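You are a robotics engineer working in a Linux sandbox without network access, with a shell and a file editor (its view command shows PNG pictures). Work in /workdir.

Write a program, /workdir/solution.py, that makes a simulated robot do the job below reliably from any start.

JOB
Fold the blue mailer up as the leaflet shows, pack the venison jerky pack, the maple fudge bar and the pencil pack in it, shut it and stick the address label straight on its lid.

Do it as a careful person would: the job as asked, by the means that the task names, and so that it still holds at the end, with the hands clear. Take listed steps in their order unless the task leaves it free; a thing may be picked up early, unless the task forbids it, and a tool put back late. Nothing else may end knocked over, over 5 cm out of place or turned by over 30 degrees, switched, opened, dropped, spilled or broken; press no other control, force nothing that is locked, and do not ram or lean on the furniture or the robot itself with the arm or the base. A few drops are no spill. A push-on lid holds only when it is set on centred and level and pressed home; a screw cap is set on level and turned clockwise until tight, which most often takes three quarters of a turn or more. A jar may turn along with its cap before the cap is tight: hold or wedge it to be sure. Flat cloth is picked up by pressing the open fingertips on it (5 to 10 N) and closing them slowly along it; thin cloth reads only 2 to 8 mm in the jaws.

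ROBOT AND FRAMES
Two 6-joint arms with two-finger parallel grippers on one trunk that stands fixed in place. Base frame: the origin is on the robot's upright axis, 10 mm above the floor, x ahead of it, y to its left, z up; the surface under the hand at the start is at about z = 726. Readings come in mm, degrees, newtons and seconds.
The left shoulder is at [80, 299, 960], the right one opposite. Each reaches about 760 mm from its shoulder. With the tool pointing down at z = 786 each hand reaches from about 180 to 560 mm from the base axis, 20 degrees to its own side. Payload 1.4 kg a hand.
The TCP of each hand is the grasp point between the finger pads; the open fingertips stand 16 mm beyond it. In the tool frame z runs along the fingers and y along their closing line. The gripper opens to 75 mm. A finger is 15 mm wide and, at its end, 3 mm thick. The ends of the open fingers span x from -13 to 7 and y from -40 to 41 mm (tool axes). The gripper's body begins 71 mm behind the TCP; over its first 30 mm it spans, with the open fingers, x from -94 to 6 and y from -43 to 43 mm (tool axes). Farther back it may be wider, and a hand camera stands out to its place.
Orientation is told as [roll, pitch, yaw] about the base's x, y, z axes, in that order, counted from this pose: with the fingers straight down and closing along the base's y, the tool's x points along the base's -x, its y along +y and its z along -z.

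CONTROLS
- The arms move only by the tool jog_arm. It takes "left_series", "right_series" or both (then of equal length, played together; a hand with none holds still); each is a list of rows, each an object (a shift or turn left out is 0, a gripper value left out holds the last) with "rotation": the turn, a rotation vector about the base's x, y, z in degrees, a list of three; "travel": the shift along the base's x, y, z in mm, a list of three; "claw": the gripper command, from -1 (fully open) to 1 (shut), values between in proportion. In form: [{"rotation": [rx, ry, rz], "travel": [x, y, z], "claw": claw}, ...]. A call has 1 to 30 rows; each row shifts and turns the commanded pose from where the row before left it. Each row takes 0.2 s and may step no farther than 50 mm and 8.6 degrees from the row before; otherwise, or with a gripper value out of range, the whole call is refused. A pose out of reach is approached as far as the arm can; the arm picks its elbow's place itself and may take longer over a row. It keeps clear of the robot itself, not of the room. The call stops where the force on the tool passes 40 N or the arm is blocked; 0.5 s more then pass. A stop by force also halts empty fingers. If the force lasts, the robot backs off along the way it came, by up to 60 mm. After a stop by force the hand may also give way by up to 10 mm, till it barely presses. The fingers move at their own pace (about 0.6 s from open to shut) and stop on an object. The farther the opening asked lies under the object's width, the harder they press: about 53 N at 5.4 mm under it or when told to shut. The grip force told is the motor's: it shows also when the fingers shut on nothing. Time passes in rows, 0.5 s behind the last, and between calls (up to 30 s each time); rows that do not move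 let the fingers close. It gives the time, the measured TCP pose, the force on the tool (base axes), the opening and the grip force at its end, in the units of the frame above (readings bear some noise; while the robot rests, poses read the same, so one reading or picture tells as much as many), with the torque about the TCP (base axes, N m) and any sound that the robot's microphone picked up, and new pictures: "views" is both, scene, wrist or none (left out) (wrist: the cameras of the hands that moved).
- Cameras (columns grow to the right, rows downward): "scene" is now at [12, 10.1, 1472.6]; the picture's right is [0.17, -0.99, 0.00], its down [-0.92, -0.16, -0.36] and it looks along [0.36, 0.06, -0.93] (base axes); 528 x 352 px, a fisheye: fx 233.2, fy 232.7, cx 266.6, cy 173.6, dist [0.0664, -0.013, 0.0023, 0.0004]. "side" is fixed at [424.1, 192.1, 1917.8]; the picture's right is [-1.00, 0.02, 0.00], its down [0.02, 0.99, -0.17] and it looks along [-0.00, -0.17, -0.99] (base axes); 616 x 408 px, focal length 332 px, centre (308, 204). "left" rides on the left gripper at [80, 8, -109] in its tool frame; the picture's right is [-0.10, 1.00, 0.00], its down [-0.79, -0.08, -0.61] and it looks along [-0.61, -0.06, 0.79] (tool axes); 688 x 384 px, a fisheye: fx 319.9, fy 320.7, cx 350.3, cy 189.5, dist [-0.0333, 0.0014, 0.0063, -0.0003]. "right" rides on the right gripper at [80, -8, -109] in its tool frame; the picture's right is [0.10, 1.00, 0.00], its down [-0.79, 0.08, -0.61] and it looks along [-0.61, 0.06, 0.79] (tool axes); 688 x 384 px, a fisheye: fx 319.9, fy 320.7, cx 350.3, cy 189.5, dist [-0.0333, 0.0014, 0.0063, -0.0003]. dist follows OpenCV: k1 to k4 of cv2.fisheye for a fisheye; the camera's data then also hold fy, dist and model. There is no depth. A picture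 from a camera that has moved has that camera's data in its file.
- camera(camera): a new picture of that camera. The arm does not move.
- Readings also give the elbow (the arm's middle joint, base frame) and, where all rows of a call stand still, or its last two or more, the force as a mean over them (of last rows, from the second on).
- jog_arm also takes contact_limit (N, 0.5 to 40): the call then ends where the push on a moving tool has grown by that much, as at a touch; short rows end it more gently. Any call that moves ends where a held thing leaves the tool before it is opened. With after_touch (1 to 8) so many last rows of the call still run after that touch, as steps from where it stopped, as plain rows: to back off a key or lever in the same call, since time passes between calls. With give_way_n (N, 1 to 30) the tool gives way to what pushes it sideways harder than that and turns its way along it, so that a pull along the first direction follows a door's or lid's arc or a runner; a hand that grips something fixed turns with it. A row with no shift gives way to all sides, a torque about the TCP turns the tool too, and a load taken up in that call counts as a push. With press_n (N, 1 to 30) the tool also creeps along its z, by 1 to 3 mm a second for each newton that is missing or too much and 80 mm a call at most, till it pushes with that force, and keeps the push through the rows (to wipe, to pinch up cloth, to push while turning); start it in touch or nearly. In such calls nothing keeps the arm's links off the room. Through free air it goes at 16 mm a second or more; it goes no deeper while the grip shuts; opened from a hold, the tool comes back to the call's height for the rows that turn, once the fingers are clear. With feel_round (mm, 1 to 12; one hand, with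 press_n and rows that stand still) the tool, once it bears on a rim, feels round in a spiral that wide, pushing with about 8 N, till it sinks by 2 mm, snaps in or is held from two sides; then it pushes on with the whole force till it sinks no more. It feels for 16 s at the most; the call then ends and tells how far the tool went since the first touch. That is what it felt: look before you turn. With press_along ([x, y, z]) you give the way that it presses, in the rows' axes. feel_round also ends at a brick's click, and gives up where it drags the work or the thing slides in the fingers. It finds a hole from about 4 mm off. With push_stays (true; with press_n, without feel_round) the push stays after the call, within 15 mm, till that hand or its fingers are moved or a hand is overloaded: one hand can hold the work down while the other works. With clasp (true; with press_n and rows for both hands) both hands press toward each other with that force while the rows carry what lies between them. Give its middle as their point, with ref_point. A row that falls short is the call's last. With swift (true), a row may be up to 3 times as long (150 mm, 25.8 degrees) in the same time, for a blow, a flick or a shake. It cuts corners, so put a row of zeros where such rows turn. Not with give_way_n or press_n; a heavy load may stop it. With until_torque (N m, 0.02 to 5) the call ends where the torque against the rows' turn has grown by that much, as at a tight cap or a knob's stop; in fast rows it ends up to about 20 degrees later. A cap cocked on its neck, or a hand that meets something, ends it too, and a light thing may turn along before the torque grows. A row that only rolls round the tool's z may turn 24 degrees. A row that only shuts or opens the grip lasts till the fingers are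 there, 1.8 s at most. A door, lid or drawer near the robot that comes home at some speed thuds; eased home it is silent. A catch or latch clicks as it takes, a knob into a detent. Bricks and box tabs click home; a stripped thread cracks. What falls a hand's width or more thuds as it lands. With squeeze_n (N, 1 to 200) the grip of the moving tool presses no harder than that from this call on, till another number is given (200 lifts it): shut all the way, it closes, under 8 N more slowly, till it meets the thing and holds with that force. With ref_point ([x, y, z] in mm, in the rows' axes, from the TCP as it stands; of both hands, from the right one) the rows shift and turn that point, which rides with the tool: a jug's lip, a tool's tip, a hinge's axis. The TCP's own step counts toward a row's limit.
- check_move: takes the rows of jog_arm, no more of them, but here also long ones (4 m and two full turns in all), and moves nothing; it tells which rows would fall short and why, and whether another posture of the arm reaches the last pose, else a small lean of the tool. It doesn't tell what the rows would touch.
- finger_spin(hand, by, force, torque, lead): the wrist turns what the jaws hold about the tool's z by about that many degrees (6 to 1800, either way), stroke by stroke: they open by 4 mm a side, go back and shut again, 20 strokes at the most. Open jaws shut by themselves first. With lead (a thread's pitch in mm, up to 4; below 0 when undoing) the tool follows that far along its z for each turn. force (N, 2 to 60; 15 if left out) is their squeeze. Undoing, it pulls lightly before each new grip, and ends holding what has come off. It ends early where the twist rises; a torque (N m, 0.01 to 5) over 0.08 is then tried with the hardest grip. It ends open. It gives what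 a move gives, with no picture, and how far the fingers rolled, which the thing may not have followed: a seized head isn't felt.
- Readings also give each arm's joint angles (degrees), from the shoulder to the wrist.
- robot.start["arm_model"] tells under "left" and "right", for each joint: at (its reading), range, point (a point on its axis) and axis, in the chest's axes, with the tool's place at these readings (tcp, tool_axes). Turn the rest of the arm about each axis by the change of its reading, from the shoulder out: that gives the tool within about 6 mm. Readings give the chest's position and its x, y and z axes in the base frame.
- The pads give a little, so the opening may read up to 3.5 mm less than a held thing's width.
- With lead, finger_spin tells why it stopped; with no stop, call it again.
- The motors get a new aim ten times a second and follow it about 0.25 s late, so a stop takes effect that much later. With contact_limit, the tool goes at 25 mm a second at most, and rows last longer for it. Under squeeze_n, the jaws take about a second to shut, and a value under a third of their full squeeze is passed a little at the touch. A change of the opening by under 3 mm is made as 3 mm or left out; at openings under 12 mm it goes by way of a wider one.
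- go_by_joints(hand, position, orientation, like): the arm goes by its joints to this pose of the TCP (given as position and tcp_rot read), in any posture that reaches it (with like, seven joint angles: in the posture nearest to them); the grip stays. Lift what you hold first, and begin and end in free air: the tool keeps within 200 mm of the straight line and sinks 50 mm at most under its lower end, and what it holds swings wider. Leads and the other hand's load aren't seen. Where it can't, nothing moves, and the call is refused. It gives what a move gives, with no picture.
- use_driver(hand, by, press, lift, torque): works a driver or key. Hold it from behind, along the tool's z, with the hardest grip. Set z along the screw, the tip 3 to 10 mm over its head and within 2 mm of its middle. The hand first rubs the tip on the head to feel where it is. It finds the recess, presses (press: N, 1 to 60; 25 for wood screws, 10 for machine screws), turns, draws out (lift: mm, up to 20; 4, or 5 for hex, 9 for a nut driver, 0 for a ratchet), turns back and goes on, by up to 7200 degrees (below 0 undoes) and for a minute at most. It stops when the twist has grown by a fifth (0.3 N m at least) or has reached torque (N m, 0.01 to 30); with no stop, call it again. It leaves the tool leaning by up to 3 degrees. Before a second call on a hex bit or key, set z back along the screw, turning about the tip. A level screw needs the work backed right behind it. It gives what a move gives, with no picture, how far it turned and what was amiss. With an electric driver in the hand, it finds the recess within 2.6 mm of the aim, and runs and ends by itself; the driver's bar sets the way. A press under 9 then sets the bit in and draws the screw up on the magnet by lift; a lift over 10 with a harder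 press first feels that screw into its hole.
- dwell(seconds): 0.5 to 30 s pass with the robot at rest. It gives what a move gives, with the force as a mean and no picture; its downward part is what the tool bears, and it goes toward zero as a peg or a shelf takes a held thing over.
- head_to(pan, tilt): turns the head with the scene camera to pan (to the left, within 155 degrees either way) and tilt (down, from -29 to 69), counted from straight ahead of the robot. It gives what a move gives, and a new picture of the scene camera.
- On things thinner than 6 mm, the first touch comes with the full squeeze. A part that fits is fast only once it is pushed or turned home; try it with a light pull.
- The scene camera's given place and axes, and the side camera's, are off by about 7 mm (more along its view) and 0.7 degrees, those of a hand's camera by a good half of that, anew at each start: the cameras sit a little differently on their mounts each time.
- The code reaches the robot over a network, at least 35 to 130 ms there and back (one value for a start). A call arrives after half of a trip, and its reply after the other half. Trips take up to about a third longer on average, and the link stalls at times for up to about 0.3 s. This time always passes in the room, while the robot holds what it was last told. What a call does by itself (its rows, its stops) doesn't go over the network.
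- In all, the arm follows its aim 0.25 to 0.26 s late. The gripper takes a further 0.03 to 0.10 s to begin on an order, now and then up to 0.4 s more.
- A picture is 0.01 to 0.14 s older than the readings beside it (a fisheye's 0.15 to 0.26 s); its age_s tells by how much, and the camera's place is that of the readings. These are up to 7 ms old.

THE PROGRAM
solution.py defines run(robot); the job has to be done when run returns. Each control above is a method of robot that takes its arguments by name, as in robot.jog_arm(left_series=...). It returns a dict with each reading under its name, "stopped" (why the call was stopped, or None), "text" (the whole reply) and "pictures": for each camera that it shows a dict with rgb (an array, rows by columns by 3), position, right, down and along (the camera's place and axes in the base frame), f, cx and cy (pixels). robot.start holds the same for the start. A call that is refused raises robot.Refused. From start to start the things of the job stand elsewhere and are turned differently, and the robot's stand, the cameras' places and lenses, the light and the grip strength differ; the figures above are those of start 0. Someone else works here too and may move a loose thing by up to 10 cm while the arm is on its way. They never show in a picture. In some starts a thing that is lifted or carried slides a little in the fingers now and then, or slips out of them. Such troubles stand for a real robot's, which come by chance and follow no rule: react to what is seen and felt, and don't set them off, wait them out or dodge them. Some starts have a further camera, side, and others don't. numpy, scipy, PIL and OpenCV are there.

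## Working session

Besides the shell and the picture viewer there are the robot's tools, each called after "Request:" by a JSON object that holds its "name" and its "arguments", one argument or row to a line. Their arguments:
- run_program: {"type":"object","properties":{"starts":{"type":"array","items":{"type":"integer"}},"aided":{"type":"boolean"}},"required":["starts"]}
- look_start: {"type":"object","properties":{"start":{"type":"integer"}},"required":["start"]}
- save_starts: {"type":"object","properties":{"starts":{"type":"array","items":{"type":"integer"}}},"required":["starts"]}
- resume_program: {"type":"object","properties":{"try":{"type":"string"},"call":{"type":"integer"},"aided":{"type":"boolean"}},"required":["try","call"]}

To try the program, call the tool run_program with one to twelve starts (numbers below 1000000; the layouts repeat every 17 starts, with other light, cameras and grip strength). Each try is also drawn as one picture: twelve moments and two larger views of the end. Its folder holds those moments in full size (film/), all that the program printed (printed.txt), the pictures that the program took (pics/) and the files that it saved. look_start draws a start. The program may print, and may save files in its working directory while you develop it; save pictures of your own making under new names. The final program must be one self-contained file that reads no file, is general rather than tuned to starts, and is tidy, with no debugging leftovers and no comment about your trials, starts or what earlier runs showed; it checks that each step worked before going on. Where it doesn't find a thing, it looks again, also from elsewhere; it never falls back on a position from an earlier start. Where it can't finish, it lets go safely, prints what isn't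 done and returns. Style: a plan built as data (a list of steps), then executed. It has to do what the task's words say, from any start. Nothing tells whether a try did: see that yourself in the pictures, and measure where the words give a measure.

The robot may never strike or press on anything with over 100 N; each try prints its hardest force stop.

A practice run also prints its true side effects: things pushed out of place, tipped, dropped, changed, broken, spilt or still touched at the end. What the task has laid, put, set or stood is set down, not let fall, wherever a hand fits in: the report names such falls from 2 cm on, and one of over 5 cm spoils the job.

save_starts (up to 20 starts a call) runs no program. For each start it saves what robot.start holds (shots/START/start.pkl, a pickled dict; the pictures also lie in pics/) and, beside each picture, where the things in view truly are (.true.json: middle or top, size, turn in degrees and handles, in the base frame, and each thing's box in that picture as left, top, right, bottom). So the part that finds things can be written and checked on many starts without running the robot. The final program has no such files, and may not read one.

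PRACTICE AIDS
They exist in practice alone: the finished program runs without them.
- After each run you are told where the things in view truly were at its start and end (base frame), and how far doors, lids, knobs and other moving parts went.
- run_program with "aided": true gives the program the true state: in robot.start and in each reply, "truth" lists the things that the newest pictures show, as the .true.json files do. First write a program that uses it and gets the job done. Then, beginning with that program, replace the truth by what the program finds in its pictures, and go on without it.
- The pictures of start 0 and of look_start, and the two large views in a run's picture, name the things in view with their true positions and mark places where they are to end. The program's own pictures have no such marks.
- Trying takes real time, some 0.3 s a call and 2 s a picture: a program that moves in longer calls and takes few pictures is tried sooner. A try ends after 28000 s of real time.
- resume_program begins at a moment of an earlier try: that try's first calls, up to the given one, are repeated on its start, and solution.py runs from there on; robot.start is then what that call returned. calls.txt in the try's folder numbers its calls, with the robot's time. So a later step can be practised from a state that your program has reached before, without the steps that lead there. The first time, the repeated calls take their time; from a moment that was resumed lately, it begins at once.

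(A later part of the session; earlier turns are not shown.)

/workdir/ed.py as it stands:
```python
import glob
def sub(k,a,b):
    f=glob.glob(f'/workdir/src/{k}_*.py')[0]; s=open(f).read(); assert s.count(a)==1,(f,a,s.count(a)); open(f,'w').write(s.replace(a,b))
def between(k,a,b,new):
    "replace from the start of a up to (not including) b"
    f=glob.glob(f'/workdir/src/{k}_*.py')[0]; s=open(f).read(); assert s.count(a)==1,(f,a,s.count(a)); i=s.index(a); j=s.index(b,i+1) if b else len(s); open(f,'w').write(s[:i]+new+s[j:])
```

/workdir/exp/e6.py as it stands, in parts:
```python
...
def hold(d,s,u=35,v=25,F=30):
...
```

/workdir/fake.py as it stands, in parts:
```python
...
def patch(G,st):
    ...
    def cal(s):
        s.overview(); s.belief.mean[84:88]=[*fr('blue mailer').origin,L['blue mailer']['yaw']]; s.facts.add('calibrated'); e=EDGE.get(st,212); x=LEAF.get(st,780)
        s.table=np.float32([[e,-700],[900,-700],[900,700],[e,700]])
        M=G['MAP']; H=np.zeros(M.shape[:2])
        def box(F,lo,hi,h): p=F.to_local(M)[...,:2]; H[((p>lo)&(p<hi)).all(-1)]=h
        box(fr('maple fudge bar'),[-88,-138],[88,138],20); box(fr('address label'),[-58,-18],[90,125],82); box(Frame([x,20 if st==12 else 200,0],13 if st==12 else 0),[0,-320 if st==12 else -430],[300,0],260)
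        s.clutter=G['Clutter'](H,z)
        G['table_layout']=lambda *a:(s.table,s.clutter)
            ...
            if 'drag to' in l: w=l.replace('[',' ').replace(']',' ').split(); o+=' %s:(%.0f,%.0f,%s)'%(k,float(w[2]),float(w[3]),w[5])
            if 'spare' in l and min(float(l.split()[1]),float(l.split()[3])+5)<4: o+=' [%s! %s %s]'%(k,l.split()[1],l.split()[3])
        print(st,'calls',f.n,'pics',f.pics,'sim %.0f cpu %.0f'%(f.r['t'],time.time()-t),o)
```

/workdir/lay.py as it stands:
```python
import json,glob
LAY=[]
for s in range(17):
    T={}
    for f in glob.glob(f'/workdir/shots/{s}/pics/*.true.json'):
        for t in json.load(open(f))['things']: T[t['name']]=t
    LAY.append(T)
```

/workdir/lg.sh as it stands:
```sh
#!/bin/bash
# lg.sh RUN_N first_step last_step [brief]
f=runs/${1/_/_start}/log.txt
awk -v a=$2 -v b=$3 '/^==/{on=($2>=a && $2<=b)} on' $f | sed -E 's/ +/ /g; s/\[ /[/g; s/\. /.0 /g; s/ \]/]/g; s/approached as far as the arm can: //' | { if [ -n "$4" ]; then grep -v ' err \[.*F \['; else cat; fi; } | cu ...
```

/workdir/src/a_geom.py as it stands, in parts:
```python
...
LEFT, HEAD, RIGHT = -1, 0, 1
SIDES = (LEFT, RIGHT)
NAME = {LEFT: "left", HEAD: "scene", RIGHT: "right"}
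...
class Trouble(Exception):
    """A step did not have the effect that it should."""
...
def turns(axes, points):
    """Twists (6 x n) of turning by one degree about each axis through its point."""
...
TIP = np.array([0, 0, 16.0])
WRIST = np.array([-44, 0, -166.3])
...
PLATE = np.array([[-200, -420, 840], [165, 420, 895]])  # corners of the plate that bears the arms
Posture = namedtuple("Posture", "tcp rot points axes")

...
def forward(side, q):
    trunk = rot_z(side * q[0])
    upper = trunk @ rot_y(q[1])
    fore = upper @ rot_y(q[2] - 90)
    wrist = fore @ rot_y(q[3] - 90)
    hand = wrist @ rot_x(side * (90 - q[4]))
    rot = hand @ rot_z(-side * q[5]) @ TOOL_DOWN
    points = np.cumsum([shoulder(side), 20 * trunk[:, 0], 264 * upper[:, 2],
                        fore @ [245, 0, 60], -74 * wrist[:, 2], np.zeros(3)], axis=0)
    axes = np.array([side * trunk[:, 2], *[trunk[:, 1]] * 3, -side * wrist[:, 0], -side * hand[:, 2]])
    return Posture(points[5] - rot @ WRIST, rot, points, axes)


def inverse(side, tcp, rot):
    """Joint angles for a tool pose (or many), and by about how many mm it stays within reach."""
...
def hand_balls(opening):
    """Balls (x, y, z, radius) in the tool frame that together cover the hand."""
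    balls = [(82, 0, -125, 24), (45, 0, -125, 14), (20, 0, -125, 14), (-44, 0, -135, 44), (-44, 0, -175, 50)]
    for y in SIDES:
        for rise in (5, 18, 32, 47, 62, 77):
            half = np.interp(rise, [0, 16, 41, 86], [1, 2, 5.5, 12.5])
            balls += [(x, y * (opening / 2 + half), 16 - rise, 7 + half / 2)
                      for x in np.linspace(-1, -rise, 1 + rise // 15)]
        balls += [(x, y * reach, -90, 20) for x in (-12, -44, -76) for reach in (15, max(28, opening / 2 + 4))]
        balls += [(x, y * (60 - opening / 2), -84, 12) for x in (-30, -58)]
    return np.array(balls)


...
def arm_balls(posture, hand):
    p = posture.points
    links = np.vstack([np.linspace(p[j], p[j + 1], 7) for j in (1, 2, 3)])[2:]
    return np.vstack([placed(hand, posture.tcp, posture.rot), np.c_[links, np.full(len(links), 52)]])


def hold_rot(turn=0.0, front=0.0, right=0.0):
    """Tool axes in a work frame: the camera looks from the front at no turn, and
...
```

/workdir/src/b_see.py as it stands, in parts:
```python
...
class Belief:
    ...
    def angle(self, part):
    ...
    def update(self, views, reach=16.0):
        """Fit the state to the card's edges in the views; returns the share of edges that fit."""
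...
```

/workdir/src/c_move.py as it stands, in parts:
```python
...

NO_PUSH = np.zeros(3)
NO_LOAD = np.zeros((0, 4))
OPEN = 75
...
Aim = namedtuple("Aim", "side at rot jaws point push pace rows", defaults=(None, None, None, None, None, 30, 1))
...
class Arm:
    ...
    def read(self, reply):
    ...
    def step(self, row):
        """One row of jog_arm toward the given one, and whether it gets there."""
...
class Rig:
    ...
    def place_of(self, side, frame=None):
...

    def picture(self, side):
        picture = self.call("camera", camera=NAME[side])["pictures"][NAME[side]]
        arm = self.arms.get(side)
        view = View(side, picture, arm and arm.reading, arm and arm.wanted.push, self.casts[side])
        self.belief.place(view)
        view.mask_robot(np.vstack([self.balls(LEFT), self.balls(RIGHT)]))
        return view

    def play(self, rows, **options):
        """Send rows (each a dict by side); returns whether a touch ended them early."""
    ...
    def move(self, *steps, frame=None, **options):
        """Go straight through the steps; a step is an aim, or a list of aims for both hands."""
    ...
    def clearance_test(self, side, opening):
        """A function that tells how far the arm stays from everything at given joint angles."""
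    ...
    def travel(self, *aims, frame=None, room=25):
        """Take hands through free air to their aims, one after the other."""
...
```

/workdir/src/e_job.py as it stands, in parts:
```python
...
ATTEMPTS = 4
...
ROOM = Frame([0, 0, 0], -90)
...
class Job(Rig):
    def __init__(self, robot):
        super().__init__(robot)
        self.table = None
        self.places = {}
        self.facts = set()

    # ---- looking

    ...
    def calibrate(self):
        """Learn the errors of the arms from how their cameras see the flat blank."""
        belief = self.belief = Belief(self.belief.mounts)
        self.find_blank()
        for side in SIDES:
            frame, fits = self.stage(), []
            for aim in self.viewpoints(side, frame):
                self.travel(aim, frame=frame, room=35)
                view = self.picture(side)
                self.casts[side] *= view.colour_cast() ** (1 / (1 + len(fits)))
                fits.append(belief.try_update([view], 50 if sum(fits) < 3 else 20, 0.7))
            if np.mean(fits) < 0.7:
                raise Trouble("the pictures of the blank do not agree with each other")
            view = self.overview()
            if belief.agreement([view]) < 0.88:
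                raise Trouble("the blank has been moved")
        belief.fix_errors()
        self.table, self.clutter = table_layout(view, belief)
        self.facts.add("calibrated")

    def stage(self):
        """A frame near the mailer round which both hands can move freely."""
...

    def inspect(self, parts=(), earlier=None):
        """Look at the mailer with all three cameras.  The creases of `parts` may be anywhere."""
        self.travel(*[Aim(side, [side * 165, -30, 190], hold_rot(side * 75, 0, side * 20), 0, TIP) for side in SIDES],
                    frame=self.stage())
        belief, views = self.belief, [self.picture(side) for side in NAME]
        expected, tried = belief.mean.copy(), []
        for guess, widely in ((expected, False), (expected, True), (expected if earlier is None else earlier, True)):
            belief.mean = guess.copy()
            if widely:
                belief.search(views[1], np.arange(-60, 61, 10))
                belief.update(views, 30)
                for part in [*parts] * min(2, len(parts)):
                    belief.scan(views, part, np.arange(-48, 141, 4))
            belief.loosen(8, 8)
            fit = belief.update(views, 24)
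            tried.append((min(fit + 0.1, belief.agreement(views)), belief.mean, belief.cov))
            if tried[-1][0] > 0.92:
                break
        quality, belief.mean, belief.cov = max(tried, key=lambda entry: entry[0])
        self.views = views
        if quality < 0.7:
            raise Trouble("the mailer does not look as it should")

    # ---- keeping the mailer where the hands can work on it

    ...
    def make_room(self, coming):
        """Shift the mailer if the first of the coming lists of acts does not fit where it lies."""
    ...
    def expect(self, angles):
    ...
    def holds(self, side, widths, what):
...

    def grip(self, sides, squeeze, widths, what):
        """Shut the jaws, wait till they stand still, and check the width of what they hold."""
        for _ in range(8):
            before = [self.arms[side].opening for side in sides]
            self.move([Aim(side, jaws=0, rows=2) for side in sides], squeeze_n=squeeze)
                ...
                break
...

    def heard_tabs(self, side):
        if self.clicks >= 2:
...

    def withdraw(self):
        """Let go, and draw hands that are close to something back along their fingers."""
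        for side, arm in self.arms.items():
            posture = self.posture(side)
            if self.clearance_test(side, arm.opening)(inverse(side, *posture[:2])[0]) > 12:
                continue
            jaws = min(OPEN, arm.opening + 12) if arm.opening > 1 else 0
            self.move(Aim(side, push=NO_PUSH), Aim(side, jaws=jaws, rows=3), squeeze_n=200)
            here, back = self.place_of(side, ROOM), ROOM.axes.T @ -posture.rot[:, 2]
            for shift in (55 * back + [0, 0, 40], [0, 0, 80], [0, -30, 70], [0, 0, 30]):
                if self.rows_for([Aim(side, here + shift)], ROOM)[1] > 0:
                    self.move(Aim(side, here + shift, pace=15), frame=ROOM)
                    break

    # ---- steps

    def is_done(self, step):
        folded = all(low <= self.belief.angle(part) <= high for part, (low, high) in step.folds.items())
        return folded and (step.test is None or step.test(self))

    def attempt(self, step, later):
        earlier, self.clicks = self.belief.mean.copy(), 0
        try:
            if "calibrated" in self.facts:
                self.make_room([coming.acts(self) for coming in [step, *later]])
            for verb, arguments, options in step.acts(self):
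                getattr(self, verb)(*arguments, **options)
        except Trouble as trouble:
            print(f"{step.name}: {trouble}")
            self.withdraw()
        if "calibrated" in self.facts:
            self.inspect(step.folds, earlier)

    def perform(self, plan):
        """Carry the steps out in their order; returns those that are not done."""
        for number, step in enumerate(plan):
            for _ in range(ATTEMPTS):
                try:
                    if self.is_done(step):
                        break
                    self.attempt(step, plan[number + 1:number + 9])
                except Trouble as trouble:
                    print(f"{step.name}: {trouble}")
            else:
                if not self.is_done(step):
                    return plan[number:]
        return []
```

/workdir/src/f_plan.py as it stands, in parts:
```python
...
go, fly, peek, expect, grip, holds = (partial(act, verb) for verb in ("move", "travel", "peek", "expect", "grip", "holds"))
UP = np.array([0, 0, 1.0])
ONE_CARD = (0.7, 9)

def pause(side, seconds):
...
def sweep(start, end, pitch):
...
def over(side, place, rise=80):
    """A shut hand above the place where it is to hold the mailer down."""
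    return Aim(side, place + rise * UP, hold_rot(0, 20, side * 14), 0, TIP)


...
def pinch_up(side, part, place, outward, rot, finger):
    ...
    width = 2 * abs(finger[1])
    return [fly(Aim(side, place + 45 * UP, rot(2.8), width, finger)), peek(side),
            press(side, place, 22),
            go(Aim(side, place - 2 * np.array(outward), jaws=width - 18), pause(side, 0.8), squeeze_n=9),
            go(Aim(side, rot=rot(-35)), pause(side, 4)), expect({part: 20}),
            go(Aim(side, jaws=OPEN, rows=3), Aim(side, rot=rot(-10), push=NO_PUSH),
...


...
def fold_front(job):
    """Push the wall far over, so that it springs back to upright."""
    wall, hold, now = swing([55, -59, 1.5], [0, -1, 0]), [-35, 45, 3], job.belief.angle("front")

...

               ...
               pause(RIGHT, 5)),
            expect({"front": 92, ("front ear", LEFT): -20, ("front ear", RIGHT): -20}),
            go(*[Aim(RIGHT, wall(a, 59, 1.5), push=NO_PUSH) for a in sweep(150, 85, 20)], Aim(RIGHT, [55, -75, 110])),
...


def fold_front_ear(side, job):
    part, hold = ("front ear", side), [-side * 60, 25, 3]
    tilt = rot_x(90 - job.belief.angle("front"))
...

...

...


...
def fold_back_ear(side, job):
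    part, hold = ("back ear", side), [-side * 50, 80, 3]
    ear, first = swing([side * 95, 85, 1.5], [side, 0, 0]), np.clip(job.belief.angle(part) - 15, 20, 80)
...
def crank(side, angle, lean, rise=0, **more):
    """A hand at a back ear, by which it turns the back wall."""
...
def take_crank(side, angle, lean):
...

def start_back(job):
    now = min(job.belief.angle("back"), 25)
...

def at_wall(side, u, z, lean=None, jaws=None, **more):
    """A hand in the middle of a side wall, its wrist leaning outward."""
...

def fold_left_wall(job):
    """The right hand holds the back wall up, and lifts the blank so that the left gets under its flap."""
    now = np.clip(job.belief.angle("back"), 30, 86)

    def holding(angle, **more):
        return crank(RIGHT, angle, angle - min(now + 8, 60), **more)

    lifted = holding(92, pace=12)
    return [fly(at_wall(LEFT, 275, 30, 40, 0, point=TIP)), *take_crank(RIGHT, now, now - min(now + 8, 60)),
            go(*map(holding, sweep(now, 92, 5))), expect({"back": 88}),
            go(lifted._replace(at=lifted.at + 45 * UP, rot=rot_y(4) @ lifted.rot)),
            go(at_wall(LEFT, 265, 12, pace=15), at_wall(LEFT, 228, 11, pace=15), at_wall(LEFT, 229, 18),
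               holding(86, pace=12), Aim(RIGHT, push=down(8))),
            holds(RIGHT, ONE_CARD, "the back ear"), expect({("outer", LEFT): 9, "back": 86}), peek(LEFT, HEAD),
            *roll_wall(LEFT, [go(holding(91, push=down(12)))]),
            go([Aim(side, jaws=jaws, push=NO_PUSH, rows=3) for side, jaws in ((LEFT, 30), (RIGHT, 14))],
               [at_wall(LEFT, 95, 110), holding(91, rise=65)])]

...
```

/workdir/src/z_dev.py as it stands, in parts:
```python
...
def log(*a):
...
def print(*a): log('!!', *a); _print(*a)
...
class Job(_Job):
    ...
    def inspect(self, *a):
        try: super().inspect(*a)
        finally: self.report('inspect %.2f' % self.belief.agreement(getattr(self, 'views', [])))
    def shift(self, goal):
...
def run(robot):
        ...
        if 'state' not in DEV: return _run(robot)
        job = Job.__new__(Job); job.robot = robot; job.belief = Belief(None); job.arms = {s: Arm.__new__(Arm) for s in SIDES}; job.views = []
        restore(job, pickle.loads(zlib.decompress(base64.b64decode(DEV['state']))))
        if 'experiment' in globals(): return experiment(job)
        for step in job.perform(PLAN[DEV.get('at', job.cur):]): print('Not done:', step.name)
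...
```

View /workdir/v/a.png

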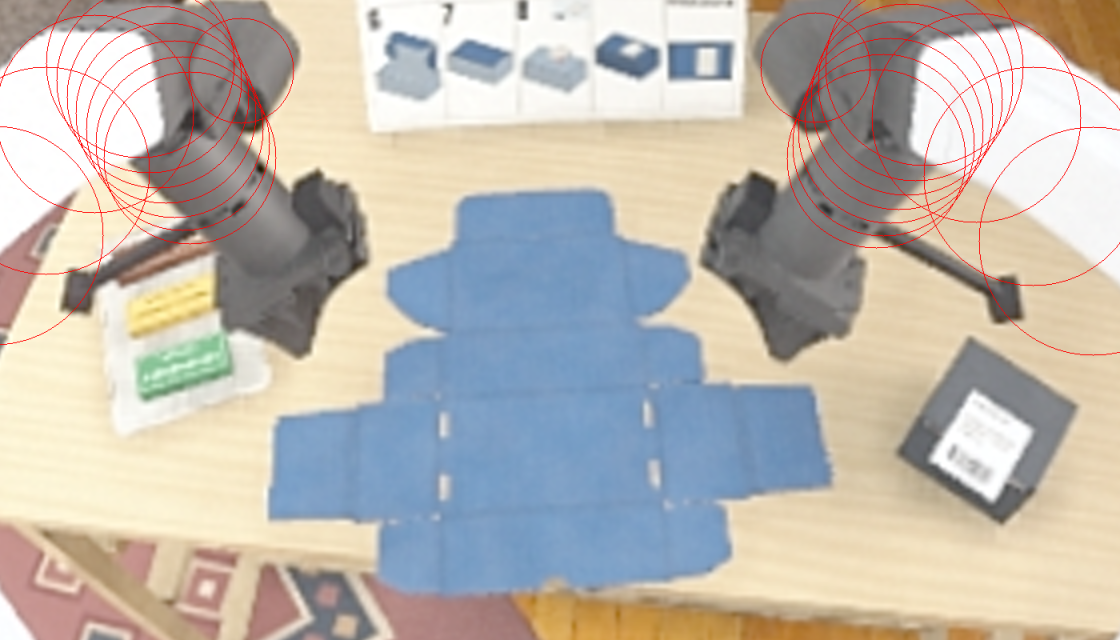

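```bash
cd /workdir; cat > /tmp/e1.py <<'EOF'
from ed import *
sub('a','''        balls += [(x, y * (60 - opening / 2), -84, 12) for x in (-30, -58)]
''','')
sub('a','"tcp rot points axes")','"tcp rot points axes motor")')
sub('a','return Posture(points[5] - rot @ WRIST, rot, points, axes)','return Posture(points[5] - rot @ WRIST, rot, points, axes, points[5] + 72 * wrist[:, 0])')
sub('a','np.c_[links, np.full(len(links), 52)]])','np.c_[links, np.full(len(links), 52)], [*posture.motor, 35]])')
between('e','    def grip(self','    def heard_tabs','''    def grip(self, sides, squeeze, widths, what, jaws=0):
        """Close the jaws, wait till they stand still, and check the width of what they hold."""
        for _ in range(8):
            before = [self.arms[side].opening for side in sides]
            self.move([Aim(side, jaws=jaws, rows=2) for side in sides], squeeze_n=squeeze)
            if np.allclose(before, [self.arms[side].opening for side in sides], atol=0.35):
                break
        for side in sides:
            self.holds(side, widths, what)

''')
between('e','    def withdraw','    # ---- steps','''    def withdraw(self):
        """Let go, and draw hands that are close to something away by the freest way."""
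        for side in 2 * SIDES:
            arm, posture = self.arms[side], self.posture(side)
            clearance = self.clearance_test(side, arm.opening)
            if clearance(inverse(side, *posture[:2])[0]) > 12:
                continue

            def freedom(shift):
                way = [inverse(side, posture.tcp + share * shift, posture.rot) for share in (0.3, 0.6, 1)]
                return sum(min(clearance(joints), 15) + 5 * min(margin, 0) for joints, margin in way)

            ways = [-posture.rot[:, 2], (0, 0, 1), (0, -side, 0), (0, -2 * side, -0.5), (-1, 0, 0), (-1, -side, 0)]
            shift = max((45 * np.add(way, UP) for way in ways), key=freedom)
            try:
                self.move(Aim(side, push=NO_PUSH), Aim(side, jaws=min(OPEN, arm.opening + 12 * (arm.opening > 1)), rows=3),
                          Aim(side, self.place_of(side, ROOM) + shift @ ROOM.axes, pace=12), frame=ROOM, squeeze_n=200)
            except Trouble:
                continue

''')
sub('c','NO_PUSH = np.zeros(3)','UP = np.array([0, 0, 1.0])\nNO_PUSH = np.zeros(3)')
sub('f','UP = np.array([0, 0, 1.0])\n','')
between('e','    def attempt','    def perform','''    def attempt(self, step, later):
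        if "calibrated" in self.facts:
            self.make_room([coming.acts(self) for coming in [step, *later]])
        self.earlier, self.clicks, self.views = self.belief.mean.copy(), 0, None
        for verb, arguments, options in step.acts(self):
            getattr(self, verb)(*arguments, **options)

    def achieve(self, step, later):
        """Attempt a step till a look at the mailer shows that it is done."""
        attempts = 0
        for _ in range(3 * ATTEMPTS):
            try:
                if "calibrated" in self.facts and not self.views:
                    self.inspect(step.folds)
                if self.is_done(step):
                    return True
                if attempts == ATTEMPTS:
                    break
                attempts += 1
                self.attempt(step, later)
            except Trouble as trouble:
                print(f"{step.name}: {trouble}")
                self.views = None
                self.withdraw()
        return False

''')
between('e','        for number, step in enumerate(plan):',None,'''        for number, step in enumerate(plan):
            if not self.achieve(step, plan[number + 1:number + 9]):
                return plan[number:]
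        return []
''')
sub('e','def inspect(self, parts=(), earlier=None):','def inspect(self, parts=()):')
sub('e','(expected if earlier is None else earlier, True)','(self.earlier, True)')
sub('e','''        self.travel(*[Aim(side, [side * 165, -30, 190], hold_rot(side * 75, 0, side * 20), 0, TIP) for side in SIDES],
                    frame=self.stage())
        belief, views = self.belief, [self.picture(side) for side in NAME]
''','''        self.travel(*[Aim(side, [side * 165, -30, 190], hold_rot(side * 75, 0, side * 20), 0, TIP) for side in SIDES],
                    frame=self.stage())
        belief, views = self.belief, [self.picture(side) for side in NAME]
        self.move([Aim(side, [side * 270, -30, 190], pace=40) for side in SIDES], frame=self.stage())
''')
sub('e','''        self.views = views
        if quality < 0.7:
            raise Trouble("the mailer does not look as it should")
''','''        if quality < 0.7:
            raise Trouble("the mailer does not look as it should")
        self.earlier, self.views = belief.mean.copy(), views
''')
sub('e','''        self.facts = set()
''','''        self.facts = set()
        self.earlier = self.views = None  # the belief and the pictures of the last look at the mailer
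''')
sub('e','''        self.facts.add("calibrated")''','''        self.earlier = belief.mean.copy()
        self.facts.add("calibrated")''')
sub('e','self.earlier, self.clicks, self.views = self.belief.mean.copy(), 0, None','self.clicks, self.views = 0, None')
sub('f','''            go(Aim(side, place - 2 * np.array(outward), jaws=width - 18), pause(side, 0.8), squeeze_n=9),
''','''            go(Aim(side, place - 2 * np.array(outward), jaws=width - 18), squeeze_n=9),
            grip([side], 9, (width - 17, OPEN), "the flap's edge", width - 18),
''')
sub('f','[-side * 60, 25, 3]','[-side * 125, 25, 3]')
sub('f','[-side * 50, 80, 3]','[-side * 55, 80, 3]')
sub('f','[-35, 45, 3]','[-70, 45, 3]')
sub('f','hold_rot(0, 20, side * 14)','hold_rot(0, 15, side * 22)')
sub('f','("front ear", LEFT): -20, ("front ear", RIGHT): -20','("front ear", LEFT): -38, ("front ear", RIGHT): -38')
sub('z',"getattr(self, 'views', [])","self.views or []")
sub('z',"job.views = []","job.views = [None]")
sub('z','''    def picture(self''','''    def play(self, rows, **k):
        rows = list(rows); cur = {s: a.wanted for s, a in self.arms.items()}; m = 99
        for row in rows:
            cur.update(row); A, B = [arm_balls(forward(s, cur[s].reading), hand_balls(round(cur[s].jaws))) for s in SIDES]
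            m = min(m, (cdist(A[:, :3], B[:, :3]) - B[:, 3] - A[:, 3:]).min())
        if m < 18: log('   arms %.0f' % m)
        return super().play(rows, **k)
    def picture(self''')
s=open('/workdir/fake.py').read()
s=s.replace("            if 'spare' in l","            if 'arms' in l[:9]: o+=' <%s %s>'%(k,l.split()[1])\n            if 'spare' in l").replace("s.facts.add('calibrated');","s.facts.add('calibrated'); s.earlier=s.belief.mean.copy();")
open('/workdir/fake.py','w').write(s)
EOF
PYTHONPATH=. python3 /tmp/e1.py && cat > all.sh <<'EOF'
export OMP_NUM_THREADS=1 OPENBLAS_NUM_THREADS=1
python3 mk.py && (python3 fake.py 0 1 2 3 4 5 6 7 8 > /tmp/a.txt & python3 fake.py 9 10 11 12 13 14 15 16 > /tmp/b.txt; wait; cat /tmp/a.txt /tmp/b.txt | cut -c1-330)
EOF
bash all.sh
```

```text
0 calls 148 pics 63 sim 407 cpu 3  1:(379,-10,-90)
1 calls 188 pics 95 sim 512 cpu 7  1:(379,-114,-112) 2:(378,-110,-92) 4:(359,-105,-105) 7:(322,-84,-89) 10:(377,-112,-89) 11:(376,-42,-90)
2 calls 165 pics 77 sim 452 cpu 5  1:(377,-134,-103) 7:(359,-69,-80) 10:(376,-131,-89)
3 calls 148 pics 63 sim 404 cpu 3  3:(375,-1,-89)
4 calls 148 pics 63 sim 407 cpu 3  1:(372,-5,-92)
5 calls 148 pics 63 sim 403 cpu 3  1:(358,-16,-90)
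6 calls 181 pics 91 sim 501 cpu 7  1:(355,-121,-56) <1 -9> <1 -9> <1 -18> <1 -18> <1 -10> 3:(332,-95,-86) 4:(329,-124,-101) 7:(316,-87,-88) 10:(378,-140,-89)
7 calls 165 pics 74 sim 450 cpu 5  7:(350,-66,-92) 10:(449,-76,-111) 11:(470,-52,-110)
8 calls 166 pics 77 sim 452 cpu 5  3:(380,-119,-101) 7:(345,-80,-89) 10:(422,-125,-104)
9 calls 148 pics 63 sim 406 cpu 3  1:(382,-33,-93)
10 calls 157 pics 70 sim 431 cpu 4  1:(384,-35,-93) 10:(413,-57,-100)
11 calls 148 pics 63 sim 406 cpu 3  2:(380,-10,-90)
lift the front wall's edge: a move would leave the arm's reach
fold the front wall up: a pose is out of reach
fold the front wall up: a pose is out of reach
fold the left front ear in: a pose is out of reach
fold the left front ear in: a pose is out of reach
fold the left front ear in: a pose is out of reach
fold the left front ear in: a pose is out of reach
Not done: fold the left front ear in
Not done: lift the right back ear's edge
Not done: fold the right back ear in
Not done: lift the left back ear's edge
Not done: fold the left back ear in
Not done: raise the back wall
Not done: fold the left wall
Not done: fold the right wall
12 calls 99 pics 69 sim 249 cpu 11  1:(390,-138,-140) 2:(331,-179,-67) 2:(319,-167,-62) 2:(302,-118,-102) 2:(333,-175,-67) <2 -8> <2 -8> <2 -11> <2 -11> <2 4> 3:(321,-165,-85) 4:(308,-110,-98) [4! -4 16] [4! -4 16] [4! -4 16] [4! -4 16]
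13 calls 165 pics 77 sim 448 cpu 5  2:(392,-118,-99) 7:(323,-93,-89) 10:(380,-143,-88)
14 calls 157 pics 70 sim 432 cpu 4  3:(361,-70,-95) 9:(358,-59,-89)
15 calls 148 pics 63 sim 406 cpu 3  1:(381,-27,-92)
16 calls 180 pics 88 sim 492 cpu 7  1:(355,-67,-55) 3:(339,-19,-89) 4:(340,-10,-95) 10:(380,-49,-91) 11:(381,-16,-92)
```

```bash
cd /workdir; python3 mk.py from=061_4:5 tries=2
```

```text
resume 061_start4 call 139
```

Request:
{"name": "resume_program", "arguments": {
  "try": "061_start4",
  "call": 139,
  "aided": true
}}

```text
start 4: the program ran to its end; ended at 276 s after 13 calls; force stops 0; side effects: none; picture: runs/062_start4/film.png
truly, at the start (base frame, mm): blue mailer middle [418.0, 33.0, 743.0], turned -85.0 degrees; venison jerky pack middle [652.0, 446.0, 753.0], turned 113.0 degrees; blue mailer inside top [422.0, 34.0, 744.0], turned -85.0 degrees; maple fudge bar middle [577.0, 417.0, 753.0], turned 111.0 degrees; pencil pack middle [502.0, 389.0, 753.0], turned 109.0 degrees; address label middle [393.0, -334.0, 816.0], turned -126.0 degrees; blue mailer right front ear middle [334.0, -96.0, 743.0], turned to -0.0 degrees (shut 90.0, open 0.0); blue mailer front wall middle [323.0, 25.0, 743.0], turned to -0.0 degrees (shut 90.0, open 0.0); blue mailer right outer wall middle [429.0, -101.0, 743.0], turned to -0.0 degrees (shut 90.0, open 0.0); blue mailer right wall top middle [432.0, -141.0, 743.0], turned to 0.0 degrees (shut 90.0, open 0.0); blue mailer left front ear middle [314.0, 146.0, 743.0], turned to -0.0 degrees (shut 90.0, open 0.0); blue mailer right inner wall middle [435.0, -180.0, 743.0], turned to 0.0 degrees (shut 90.0, open 0.0); blue mailer right back ear middle [522.0, -80.0, 743.0], turned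 to 0.0 degrees (shut 90.0, open 0.0); blue mailer left outer wall middle [407.0, 168.0, 743.0], turned to -0.0 degrees (shut 90.0, open 0.0); blue mailer back wall middle [513.0, 41.0, 743.0], turned to -0.0 degrees (shut 90.0, open 0.0); blue mailer left wall top middle [403.0, 207.0, 743.0], turned to 0.0 degrees (shut 90.0, open 0.0)
truly, at the end (base frame, mm): blue mailer middle [377.0, -10.0, 743.0], turned -90.0 degrees; venison jerky pack middle [652.0, 446.0, 753.0], turned 113.0 degrees; blue mailer inside top [381.0, -10.0, 744.0], turned -90.0 degrees; maple fudge bar middle [577.0, 417.0, 753.0], turned 111.0 degrees; pencil pack middle [502.0, 389.0, 753.0], turned 109.0 degrees; address label middle [393.0, -334.0, 816.0], turned -126.0 degrees; label feeder middle [425.0, -358.0, 779.0], turned -126.0 degrees; blue mailer right inner wall middle [377.0, -224.0, 743.0], turned to -0.0 degrees (shut 90.0, open 0.0); blue mailer left inner wall middle [376.0, 204.0, 743.0], turned to -0.0 degrees (shut 90.0, open 0.0); blue mailer right wall top middle [377.0, -185.0, 743.0], turned to 0.1 degrees (shut 90.0, open 0.0); blue mailer left wall top middle [376.0, 165.0, 743.0], turned to 0.1 degrees (shut 90.0, open 0.0); blue mailer right front ear middle [344.0, -109.0, 778.0], turned to 82.6 degrees (shut 90.0, open 0.0); blue mailer left front ear middle [344.0, 88.0, 778.0], turned to 83.8 degrees (shut 90.0, open 0.0); blue mailer right outer wall middle [377.0, -145.0, 743.0], turned to 0.0 degrees (shut 90.0, open 0.0); blue mailer left outer wall middle [377.0, 125.0, 743.0], turned to 0.0 degrees (shut 90.0, open 0.0); blue mailer right back ear middle [471.0, -131.0, 743.0], turned to 0.1 degrees (shut 90.0, open 0.0)
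truly, parts that move: blue mailer right front ear turns from 90 (shut) to 0 (open) degrees: -0 at the start, -73.2 to 142 on the way, 82.6 at the end; blue mailer front wall turns from 90 (shut) to 0 (open) degrees: -0 at the start, -0 to 159.8 on the way, 90.4 at the end; blue mailer right outer wall turns from 90 (shut) to 0 (open) degrees: -0 at the start, -0 to 0.1 on the way, 0 at the end; blue mailer right wall top turns from 90 (shut) to 0 (open) degrees: 0 at the start, 0 to 0.1 on the way, 0.1 at the end; blue mailer left front ear turns from 90 (shut) to 0 (open) degrees: -0 at the start, -73.2 to 144 on the way, 83.8 at the end; blue mailer right inner wall turns from 90 (shut) to 0 (open) degrees: 0 at the start, 0 to 0 on the way, -0 at the end; blue mailer right back ear turns from 90 (shut) to 0 (open) degrees: 0 at the start, 0 to 0.1 on the way, 0.1 at the end; blue mailer left outer wall turns from 90 (shut) to 0 (open) degrees: -0 at the start, -0 to -0 on the way, 0 at the end
CRASHED, see log.txt
```

```bash
cd /workdir; ./lg.sh 062_4 5 11 | head -150
```

```text
== 5 lift the right back ear's edge call 139 t253
 spare 65 lying 31
 141 peek [373.7 -8.5 740.0 -89.5] err [-3.3 0.5 -2.0 0.5] fit 0.89
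 142 t259 r [89.3 88.2 0.4] err [3.3 3.2 -2.1] F [0.7 -3.1 25.8] g 69.9
 143 blue[377, -10, 743] y-90 t0
 143 t260 r [87.9 88.6 0.5] err [3.9 3.6 -2.0] F [1.0 -3.0 27.3] g 65.0
 144 t261 r [87.7 88.1 0.4] err [3.7 3.1 -2.1] F [0.9 -1.1 26.1] g 65.0
 145 t267 r [81.0 88.2 -1.6] err [-3.0 3.2 -4.1] F [1.7 -1.5 16.2] g 51.0
 146 t270 r [89.7 86.9 53.0] err [-0.3 1.9 0.5] F [0.9 -2.0 -0.6] g 75.1
 152 t276 l [-271.3 -30.7 191.2] err [-1.3 -0.7 1.2] F [-0.1 1.3 -0.1] g 0.0
 152 t276 r [270.3 -29.0 190.6] err [0.3 1.0 0.6] F [0.1 -0.6 -0.4] g 0.0
 152 inspect 1.00 [373.7 -8.5 740.0 -89.5] err [-3.3 1.5 -2.0 0.5] rbe 20/0 fit 0.89
Traceback (most recent call last):
 File "solution.py", line 1624, in run
 for step in job.perform(PLAN[DEV.get('at', job.cur):]): print('Not done:', step.name)
 ~~~~~~~~~~~^^^^^^^^^^^^^^^^^^^^^^^^^^^^^^^
 File "solution.py", line 1307, in perform
 if not self.achieve(step, plan[number + 1:number + 9]):
 ~~~~~~~~~~~~^^^^^^^^^^^^^^^^^^^^^^^^^^^^^^^^^^^
 File "solution.py", line 1291, in achieve
 self.inspect(step.folds)
 ~~~~~~~~~~~~^^^^^^^^^^^^
 File "solution.py", line 1592, in inspect
 try: super().inspect(*a)
 ~~~~~~~~~~~~~~~^^^^
 File "solution.py", line 1126, in inspect
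 for guess, widely in ((expected, False), (expected, True), (self.earlier, True)):
 ^^^^^^^^^^^^
AttributeError: 'Job' object has no attribute 'earlier'
```

```bash
cd /workdir; cat > /tmp/e1.py <<'EOF'
from ed import *
sub('f','''            go(Aim(side, place - 2 * np.array(outward), jaws=width - 18), squeeze_n=9),
            grip([side], 9, (width - 17, OPEN), "the flap's edge", width - 18),
''','''            go(Aim(side, place - 2 * np.array(outward), jaws=width - 18), pause(side, 0.6), squeeze_n=9),
            go(Aim(side, rot=rot(1), rows=5)), go(Aim(side, rot=rot(-1), rows=5)), go(Aim(side, rot=rot(-3), rows=5)),
            go(Aim(side, rot=rot(-10), rows=3)),
''')
sub('z',"job.views = [None]","job.views = [None]; job.earlier = None")
sub('z',"        if 'experiment' in","        job.earlier = job.belief.mean.copy()\n        if 'experiment' in")
EOF
PYTHONPATH=. python3 /tmp/e1.py; python3 mk.py from=061_4:5 tries=2 film=5 cams=1
```

```text
resume 061_start4 call 139
```

Request:
{"name": "resume_program", "arguments": {
  "try": "061_start4",
  "call": 139,
  "aided": true
}}

```text
start 4: the program ran to its end; ended at 443 s after 113 calls; force stops 0; side effects: none; picture: runs/063_start4/film.png
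truly, at the start (base frame, mm): blue mailer middle [418.0, 33.0, 743.0], turned -85.0 degrees; venison jerky pack middle [652.0, 446.0, 753.0], turned 113.0 degrees; blue mailer inside top [422.0, 34.0, 744.0], turned -85.0 degrees; maple fudge bar middle [577.0, 417.0, 753.0], turned 111.0 degrees; pencil pack middle [502.0, 389.0, 753.0], turned 109.0 degrees; address label middle [393.0, -334.0, 816.0], turned -126.0 degrees; blue mailer right front ear middle [334.0, -96.0, 743.0], turned to -0.0 degrees (shut 90.0, open 0.0); blue mailer front wall middle [323.0, 25.0, 743.0], turned to -0.0 degrees (shut 90.0, open 0.0); blue mailer right outer wall middle [429.0, -101.0, 743.0], turned to -0.0 degrees (shut 90.0, open 0.0); blue mailer right wall top middle [432.0, -141.0, 743.0], turned to 0.0 degrees (shut 90.0, open 0.0); blue mailer left front ear middle [314.0, 146.0, 743.0], turned to -0.0 degrees (shut 90.0, open 0.0); blue mailer right inner wall middle [435.0, -180.0, 743.0], turned to 0.0 degrees (shut 90.0, open 0.0); blue mailer right back ear middle [522.0, -80.0, 743.0], turned to 0.0 degrees (shut 90.0, open 0.0); blue mailer left outer wall middle [407.0, 168.0, 743.0], turned to -0.0 degrees (shut 90.0, open 0.0); blue mailer back wall middle [513.0, 41.0, 743.0], turned to -0.0 degrees (shut 90.0, open 0.0); blue mailer left wall top middle [403.0, 207.0, 743.0], turned to 0.0 degrees (shut 90.0, open 0.0)
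truly, at the end (base frame, mm): blue mailer middle [392.0, -11.0, 771.0], turned -91.0 degrees; venison jerky pack middle [652.0, 446.0, 753.0], turned 113.0 degrees; blue mailer inside top [396.0, -11.0, 771.0], turned -91.0 degrees; maple fudge bar middle [577.0, 417.0, 753.0], turned 111.0 degrees; pencil pack middle [502.0, 389.0, 753.0], turned 109.0 degrees; address label middle [393.0, -334.0, 816.0], turned -126.0 degrees; blue mailer right inner wall middle [388.0, -225.0, 772.0], turned to -0.0 degrees (shut 90.0, open 0.0); blue mailer left inner wall middle [396.0, 203.0, 772.0], turned to -0.0 degrees (shut 90.0, open 0.0); label feeder middle [425.0, -358.0, 779.0], turned -126.0 degrees; blue mailer right wall top middle [389.0, -186.0, 771.0], turned to 0.1 degrees (shut 90.0, open 0.0); blue mailer left wall top middle [395.0, 164.0, 771.0], turned to 0.1 degrees (shut 90.0, open 0.0); blue mailer right front ear middle [379.0, -109.0, 818.0], turned to 82.3 degrees (shut 90.0, open 0.0); blue mailer left front ear middle [382.0, 87.0, 818.0], turned to 83.5 degrees (shut 90.0, open 0.0); blue mailer right outer wall middle [390.0, -146.0, 771.0], turned to 0.0 degrees (shut 90.0, open 0.0); blue mailer left outer wall middle [395.0, 124.0, 771.0], turned to -0.0 degrees (shut 90.0, open 0.0); blue mailer right back ear middle [477.0, -112.0, 769.0], turned to 80.2 degrees (shut 90.0, open 0.0)
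truly, parts that move: blue mailer right front ear turns from 90 (shut) to 0 (open) degrees: -0 at the start, -0 to 82.6 on the way, 82.3 at the end; blue mailer front wall turns from 90 (shut) to 0 (open) degrees: -0 at the start, -0 to 90.4 on the way, 90.4 at the end; blue mailer right outer wall turns from 90 (shut) to 0 (open) degrees: -0 at the start, -0 to -0 on the way, 0 at the end; blue mailer right wall top turns from 90 (shut) to 0 (open) degrees: 0 at the start, 0 to 0.1 on the way, 0.1 at the end; blue mailer left front ear turns from 90 (shut) to 0 (open) degrees: -0 at the start, -0 to 83.9 on the way, 83.5 at the end; blue mailer right inner wall turns from 90 (shut) to 0 (open) degrees: 0 at the start, 0 to 0 on the way, -0 at the end; blue mailer right back ear turns from 90 (shut) to 0 (open) degrees: 0 at the start, 0 to 146.8 on the way, 80.2 at the end; blue mailer left outer wall turns from 90 (shut) to 0 (open) degrees: -0 at the start, -0 to 0.2 on the way, -0 at the end
raise the back wall: the mailer does not look as it should
raise the back wall: the mailer does not look as it should
```

```bash
cd /workdir; ./lg.sh 063_4 5 11 | head -150
```

```text
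== 5 lift the right back ear's edge call 139 t253
 spare 65 lying 31
 141 peek [373.5 -8.4 740.0 -89.5] err [-3.5 0.6 -2.0 0.5] fit 0.89
 142 t259 r [89.0 88.4 0.5] err [3.0 3.4 -2.0] F [-1.1 -3.4 24.9] g 69.9
 144 blue[377, -11, 743] y-90 t0
 144 t261 r [88.0 88.2 0.3] err [4.0 3.2 -2.2] F [0.8 -2.0 25.4] g 65.0
 146 t262 r [84.6 89.3 1.8] err [0.6 4.3 -0.7] F [3.5 -2.3 24.5] g 61.2
 148 rbe=3
 148 t264 r [84.4 89.2 2.0] err [0.4 4.2 -0.5] F [3.4 -2.0 22.2] g 61.2
 150 rbe=6
 150 t266 r [84.2 88.9 1.7] err [0.2 3.9 -0.8] F [2.2 -2.6 25.0] g 61.2
 152 rbe=14
 152 t267 r [84.0 88.8 1.4] err [-0.0 3.8 -1.1] F [0.9 -2.3 23.2] g 60.9
 154 blue[377, -10, 743] y-90 t0 rbe=40
 154 t272 r [87.7 87.8 -0.6] err [3.7 2.8 -3.1] F [-2.3 3.3 14.1] g 52.8
 156 blue[377, -8, 743] y-90 t0 rbe=18
 156 t275 r [89.3 87.9 51.0] err [-0.7 2.9 -1.5] F [-0.7 -0.4 -2.5] g 74.8
 163 t282 l [-268.8 -33.0 188.7] err [1.2 -3.0 -1.3] F [-0.3 3.5 0.4] g 0.0
 163 t282 r [269.7 -29.5 188.7] err [-0.3 0.5 -1.3] F [-0.7 1.2 -1.7] g 0.0
 164 inspect 0.94 [375.7 -8.3 740.0 -89.8] err [-1.3 -0.3 -2.0 0.2] fit 0.98
== 6 fold the right back ear in call 164 t282
 spare 85 lying 32
 168 peek [374.6 -8.3 740.0 -89.7] err [-2.4 -0.3 -2.0 0.3] fit 0.95
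 169 t291 l [-55.9 79.8 2.9] err [-0.9 -0.2 -0.1] F [-2.2 0.7 23.6] g 0.0
 170 rbe=84
 170 t295 r [99.0 86.5 42.9] err [3.0 1.5 -1.5] F [3.1 -2.3 -0.7] g 60.0
 171 rbe=147
 172 t302 r [58.9 86.8 23.6] err [1.2 1.8 0.6] F [1.4 0.7 1.7] g 60.0
 173 rbe=86
 173 t304 r [109.8 87.5 100.8] err [-0.2 2.5 0.8] F [0.6 -0.8 -2.6] g 59.7
 174 t306 l [-54.8 80.6 82.8] err [0.2 0.6 -0.2] F [0.2 0.7 -2.7] g 0.0
 180 t314 l [-271.9 -30.5 188.6] err [-1.9 -0.5 -1.4] F [-0.3 -0.5 -0.7] g 0.0
 180 t314 r [269.7 -30.5 189.5] err [-0.3 -0.5 -0.5] F [-0.8 0.0 0.0] g 0.0
 180 inspect 0.94 [375.8 -8.2 740.0 -89.7] err [-1.2 -0.2 -2.0 0.3] fit 0.98
== 7 lift the left back ear's edge call 180 t314
 spare 53 lying 32
 182 peek [375.3 -8.8 740.0 -89.8] err [-1.7 -0.8 -2.0 0.2] fit 0.93
 183 t320 l [-88.1 85.0 0.5] err [-2.1 -0.0 -2.0] F [-0.1 -2.4 26.5] g 70.2
 184 blue[377, -7, 743] y-90 t0
 184 t321 l [-86.6 85.1 0.9] err [-2.6 0.1 -1.6] F [-0.0 -1.5 24.7] g 64.7
 185 t322 l [-84.0 86.2 1.8] err [-0.0 1.2 -0.7] F [-1.9 -0.8 23.3] g 60.6
 186 lbe=3
 186 t324 l [-84.5 85.3 1.0] err [-0.5 0.3 -1.5] F [-1.4 -1.0 23.9] g 60.6
 187 lbe=6
 187 t326 l [-84.2 86.1 1.6] err [-0.2 1.1 -0.9] F [-0.9 -1.9 23.0] g 60.6
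 188 lbe=14
 188 t327 l [-84.2 86.7 1.8] err [-0.2 1.7 -0.7] F [-0.5 -1.5 21.9] g 58.3
 189 blue[377, -8, 743] y-90 t0 lbe=40
 189 t333 l [-85.8 86.2 -0.5] err [-1.8 1.2 -3.0] F [-1.4 -0.6 16.6] g 53.6
 190 blue[377, -9, 743] y-90 t0 lbe=18
 190 t336 l [-90.7 86.1 51.6] err [-0.7 1.1 -0.9] F [1.0 0.9 -2.1] g 74.8
 196 t342 l [-270.3 -29.0 187.4] err [-0.3 1.0 -2.6] F [0.1 0.6 -0.7] g 0.0
 196 t342 r [269.0 -30.4 189.7] err [-1.0 -0.4 -0.3] F [-0.6 -2.1 -0.4] g 0.0
 196 inspect 0.94 [376.0 -8.5 740.0 -89.7] err [-1.0 0.5 -2.0 0.3] fit 0.98
== 8 fold the left back ear in call 196 t342
 spare 100 lying 31
 200 peek [375.4 -9.9 740.0 -89.7] err [-1.6 -0.9 -2.0 0.3] fit 0.95
 201 rbe=81
 201 t351 r [52.6 81.4 2.5] err [-2.4 1.4 -0.5] F [2.3 -1.2 23.7] g 0.0
 202 lbe=83
 202 t355 l [-100.6 85.6 44.7] err [-4.6 0.6 0.3] F [-4.0 -3.0 0.6] g 60.3
 203 lbe=146
 204 t362 l [-60.0 86.0 24.2] err [-2.2 1.0 1.2] F [-3.1 -2.7 0.9] g 60.3
 205 lbe=85
 205 t364 l [-110.1 85.0 100.3] err [-0.1 -0.0 0.3] F [2.5 2.0 -1.9] g 60.3
 206 t366 r [54.6 80.4 81.7] err [-0.4 0.4 -1.3] F [0.4 -0.5 -1.4] g 0.0
 212 t374 l [-271.2 -31.2 189.0] err [-1.2 -1.2 -1.0] F [1.8 -0.2 -0.7] g 0.0
 212 t374 r [269.8 -28.8 189.4] err [-0.2 1.2 -0.6] F [-0.9 -3.5 -1.9] g 0.0
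 212 inspect 0.94 [376.2 -8.7 740.0 -89.6] err [-0.8 0.3 -2.0 0.4] fit 0.97
== 9 raise the back wall call 212 t374
 spare 29 lying 31
 214 peek [376.4 -9.6 740.0 -89.6] err [-0.6 -0.6 -2.0 0.4] fit 0.93
 215 t379 l [-94.9 97.5 30.2] err [0.1 2.7 -0.2] F [-3.8 -7.8 1.8] g 33.9
 216 blue[377, -10, 743] y-90 t0 lbe=90
 216 t380 l [-94.6 98.7 30.9] err [0.4 3.9 0.5] F [-3.5 -5.7 0.6] g 2.0
 217 t381 l [-94.6 98.7 30.9] err [0.4 3.9 0.5] F [-2.9 -5.0 0.5] g 2.0
 218 blue[381, -10, 743] y-91 t0 bw=60
 219 t390 l [-93.1 56.9 50.0] err [1.9 4.3 2.9] F [0.4 -0.5 5.8] g 2.0
 220 blue[390, -11, 770] y-90 t28 lbe=85 bw=27
 220 t392 l [-96.6 56.0 100.4] err [-1.6 0.1 -0.1] F [-1.5 -3.5 -0.5] g 30.2
 226 t399 l [-270.2 -31.8 190.9] err [-0.2 -1.8 0.9] F [-0.2 3.5 0.0] g 0.0
 226 t399 r [268.7 -30.1 188.4] err [-1.3 -0.1 -1.6] F [-0.6 -3.4 -0.3] g 0.0
 226 inspect 1.00 [400.9 -10.1 740.0 -90.0] err [10.9 0.9 -29.0 0.0] bw -3/27 fit 0.51
!! raise the back wall: the mailer does not look as it should
 232 t407 l [-270.4 -31.6 189.7] err [-0.4 -1.6 -0.3] F [0.1 -0.9 -0.3] g 0.0
 232 t407 r [271.4 -30.6 189.7] err [1.4 -0.6 -0.3] F [-1.0 0.9 0.9] g 0.0
 232 inspect 0.91 [391.7 -10.6 740.0 -89.8] err [1.7 0.4 -29.0 0.2] fw 96/90 bw -2/27 fit 0.62
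== 9 raise the back wall call 232 t407
 spare 13 lying 29
 234 peek [383.9 -11.9 740.0 -90.1] err [-6.1 -0.9 -29.0 -0.1] fw 96/90 bw -2/27 fit 0.91
 235 t415 l [-97.6 97.2 28.3] err [-2.6 1.8 -1.4] F [-1.4 -3.2 0.9] g 33.9
 236 blue[390, -8, 770] y-90 t28 lbe=90
 236 t416 l [-97.5 97.7 27.5] err [-2.5 2.4 -2.2] F [2.5 4.7 3.1] g 2.0
 237 t417 l [-97.5 97.7 27.5] err [-2.5 2.4 -2.2] F [2.5 5.2 3.9] g 2.0
 238 blue[385, -9, 743] y-91 t0 bw=60
 239 t426 l [-95.7 54.0 49.1] err [-0.7 1.4 2.1] F [-0.7 0.8 3.3] g 2.0
 240 blue[392, -11, 771] y-91 t29 lbe=85 bw=28
 240 t428 l [-97.5 57.1 99.9] err [-2.5 1.1 -0.6] F [-3.1 -4.3 0.2] g 30.2
 246 t435 l [-270.8 -30.7 188.1] err [-0.8 -0.7 -1.9] F [1.1 -0.2 -1.0] g 0.0
 246 t435 r [267.9 -28.1 191.1] err [-2.1 1.9 1.1] F [-1.0 -4.0 -1.] g 0.0
 246 inspect 1.00 [403.0 -11.4 740.0 -90.8] err [11.0 -0.4 -30.0 0.2] fw 140/90 bw -3/28 lfe 77/84 rfe 79/82 fit 0.48
!! raise the back wall: the mailer does not look as it should
 252 t443 l [-271.4 -29.2 188.8] err [-1.4 0.8 -1.2] F [0.9 2.8 0.9] g 0.0
 252 t443 r [268.3 -28.7 187.7] err [-1.7 1.3 -2.3] F [0.0 2.8 0.3] g 0.0
 252 inspect 0.91 [393.8 -10.7 740.0 -90.9] err [1.8 0.3 -30.0 0.1] fw 96/90 bw -2/28 fit 0.62
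== 9 raise the back wall call 252 t443
halt
```

```bash
cd /workdir; cat > /tmp/e1.py <<'EOF'
from ed import *
sub('f','''            go(Aim(side, place - 2 * np.array(outward), jaws=width - 18), pause(side, 0.6), squeeze_n=9),
            go(Aim(side, rot=rot(1), rows=5)), go(Aim(side, rot=rot(-1), rows=5)), go(Aim(side, rot=rot(-3), rows=5)),
            go(Aim(side, rot=rot(-10), rows=3)),
''','''            go(Aim(side, place - 2 * np.array(outward), jaws=width - 18), pause(side, 1.2),
               Aim(side, rot=rot(-2), rows=18), squeeze_n=9),
''')
sub('f','rot(2.8)','rot(3.2)')
between('f','def start_back(job)','def at_wall','')
between('f','def fold_left_wall','            go(lifted._replace','''def fold_left_wall(job):
    """The hands crank the back wall up by turns.  The right one keeps hold of it,
    and lifts the blank so that the left one gets under the side flap."""
    now = job.belief.angle("back")
    taken = 55 if now < 35 else min(now, 86)

    def holding(angle, **more):
        return crank(RIGHT, angle, angle - min(taken, 50), **more)

    raising = take_crank(RIGHT, taken, taken - min(taken, 50))
    if now < 35:
        raising = [*take_crank(LEFT, now, 0), go(*[crank(LEFT, angle, angle - now) for angle in sweep(now, taken, 5)]),
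                   expect({"back": taken}), *raising, go(Aim(LEFT, jaws=30, rows=3), crank(LEFT, taken, 35, 55))]
    lifted = holding(92, pace=12)
    return [*raising, go(*map(holding, sweep(taken, 92, 5))), expect({"back": 90}),
            fly(at_wall(LEFT, 275, 30, 40, 0, point=TIP)),
''')
EOF
PYTHONPATH=. python3 /tmp/e1.py; python3 mk.py from=063_4:9 tries=1 film=9,10
```

```text
resume 063_start4 call 212
```

```bash
cd /workdir; head -2 runs/063_start4/calls.txt; tail -1 runs/063_start4/calls.txt
```

```text
1 1.4 s head_to
2 4.2 s jog_arm
252 442.8 s jog_arm
```

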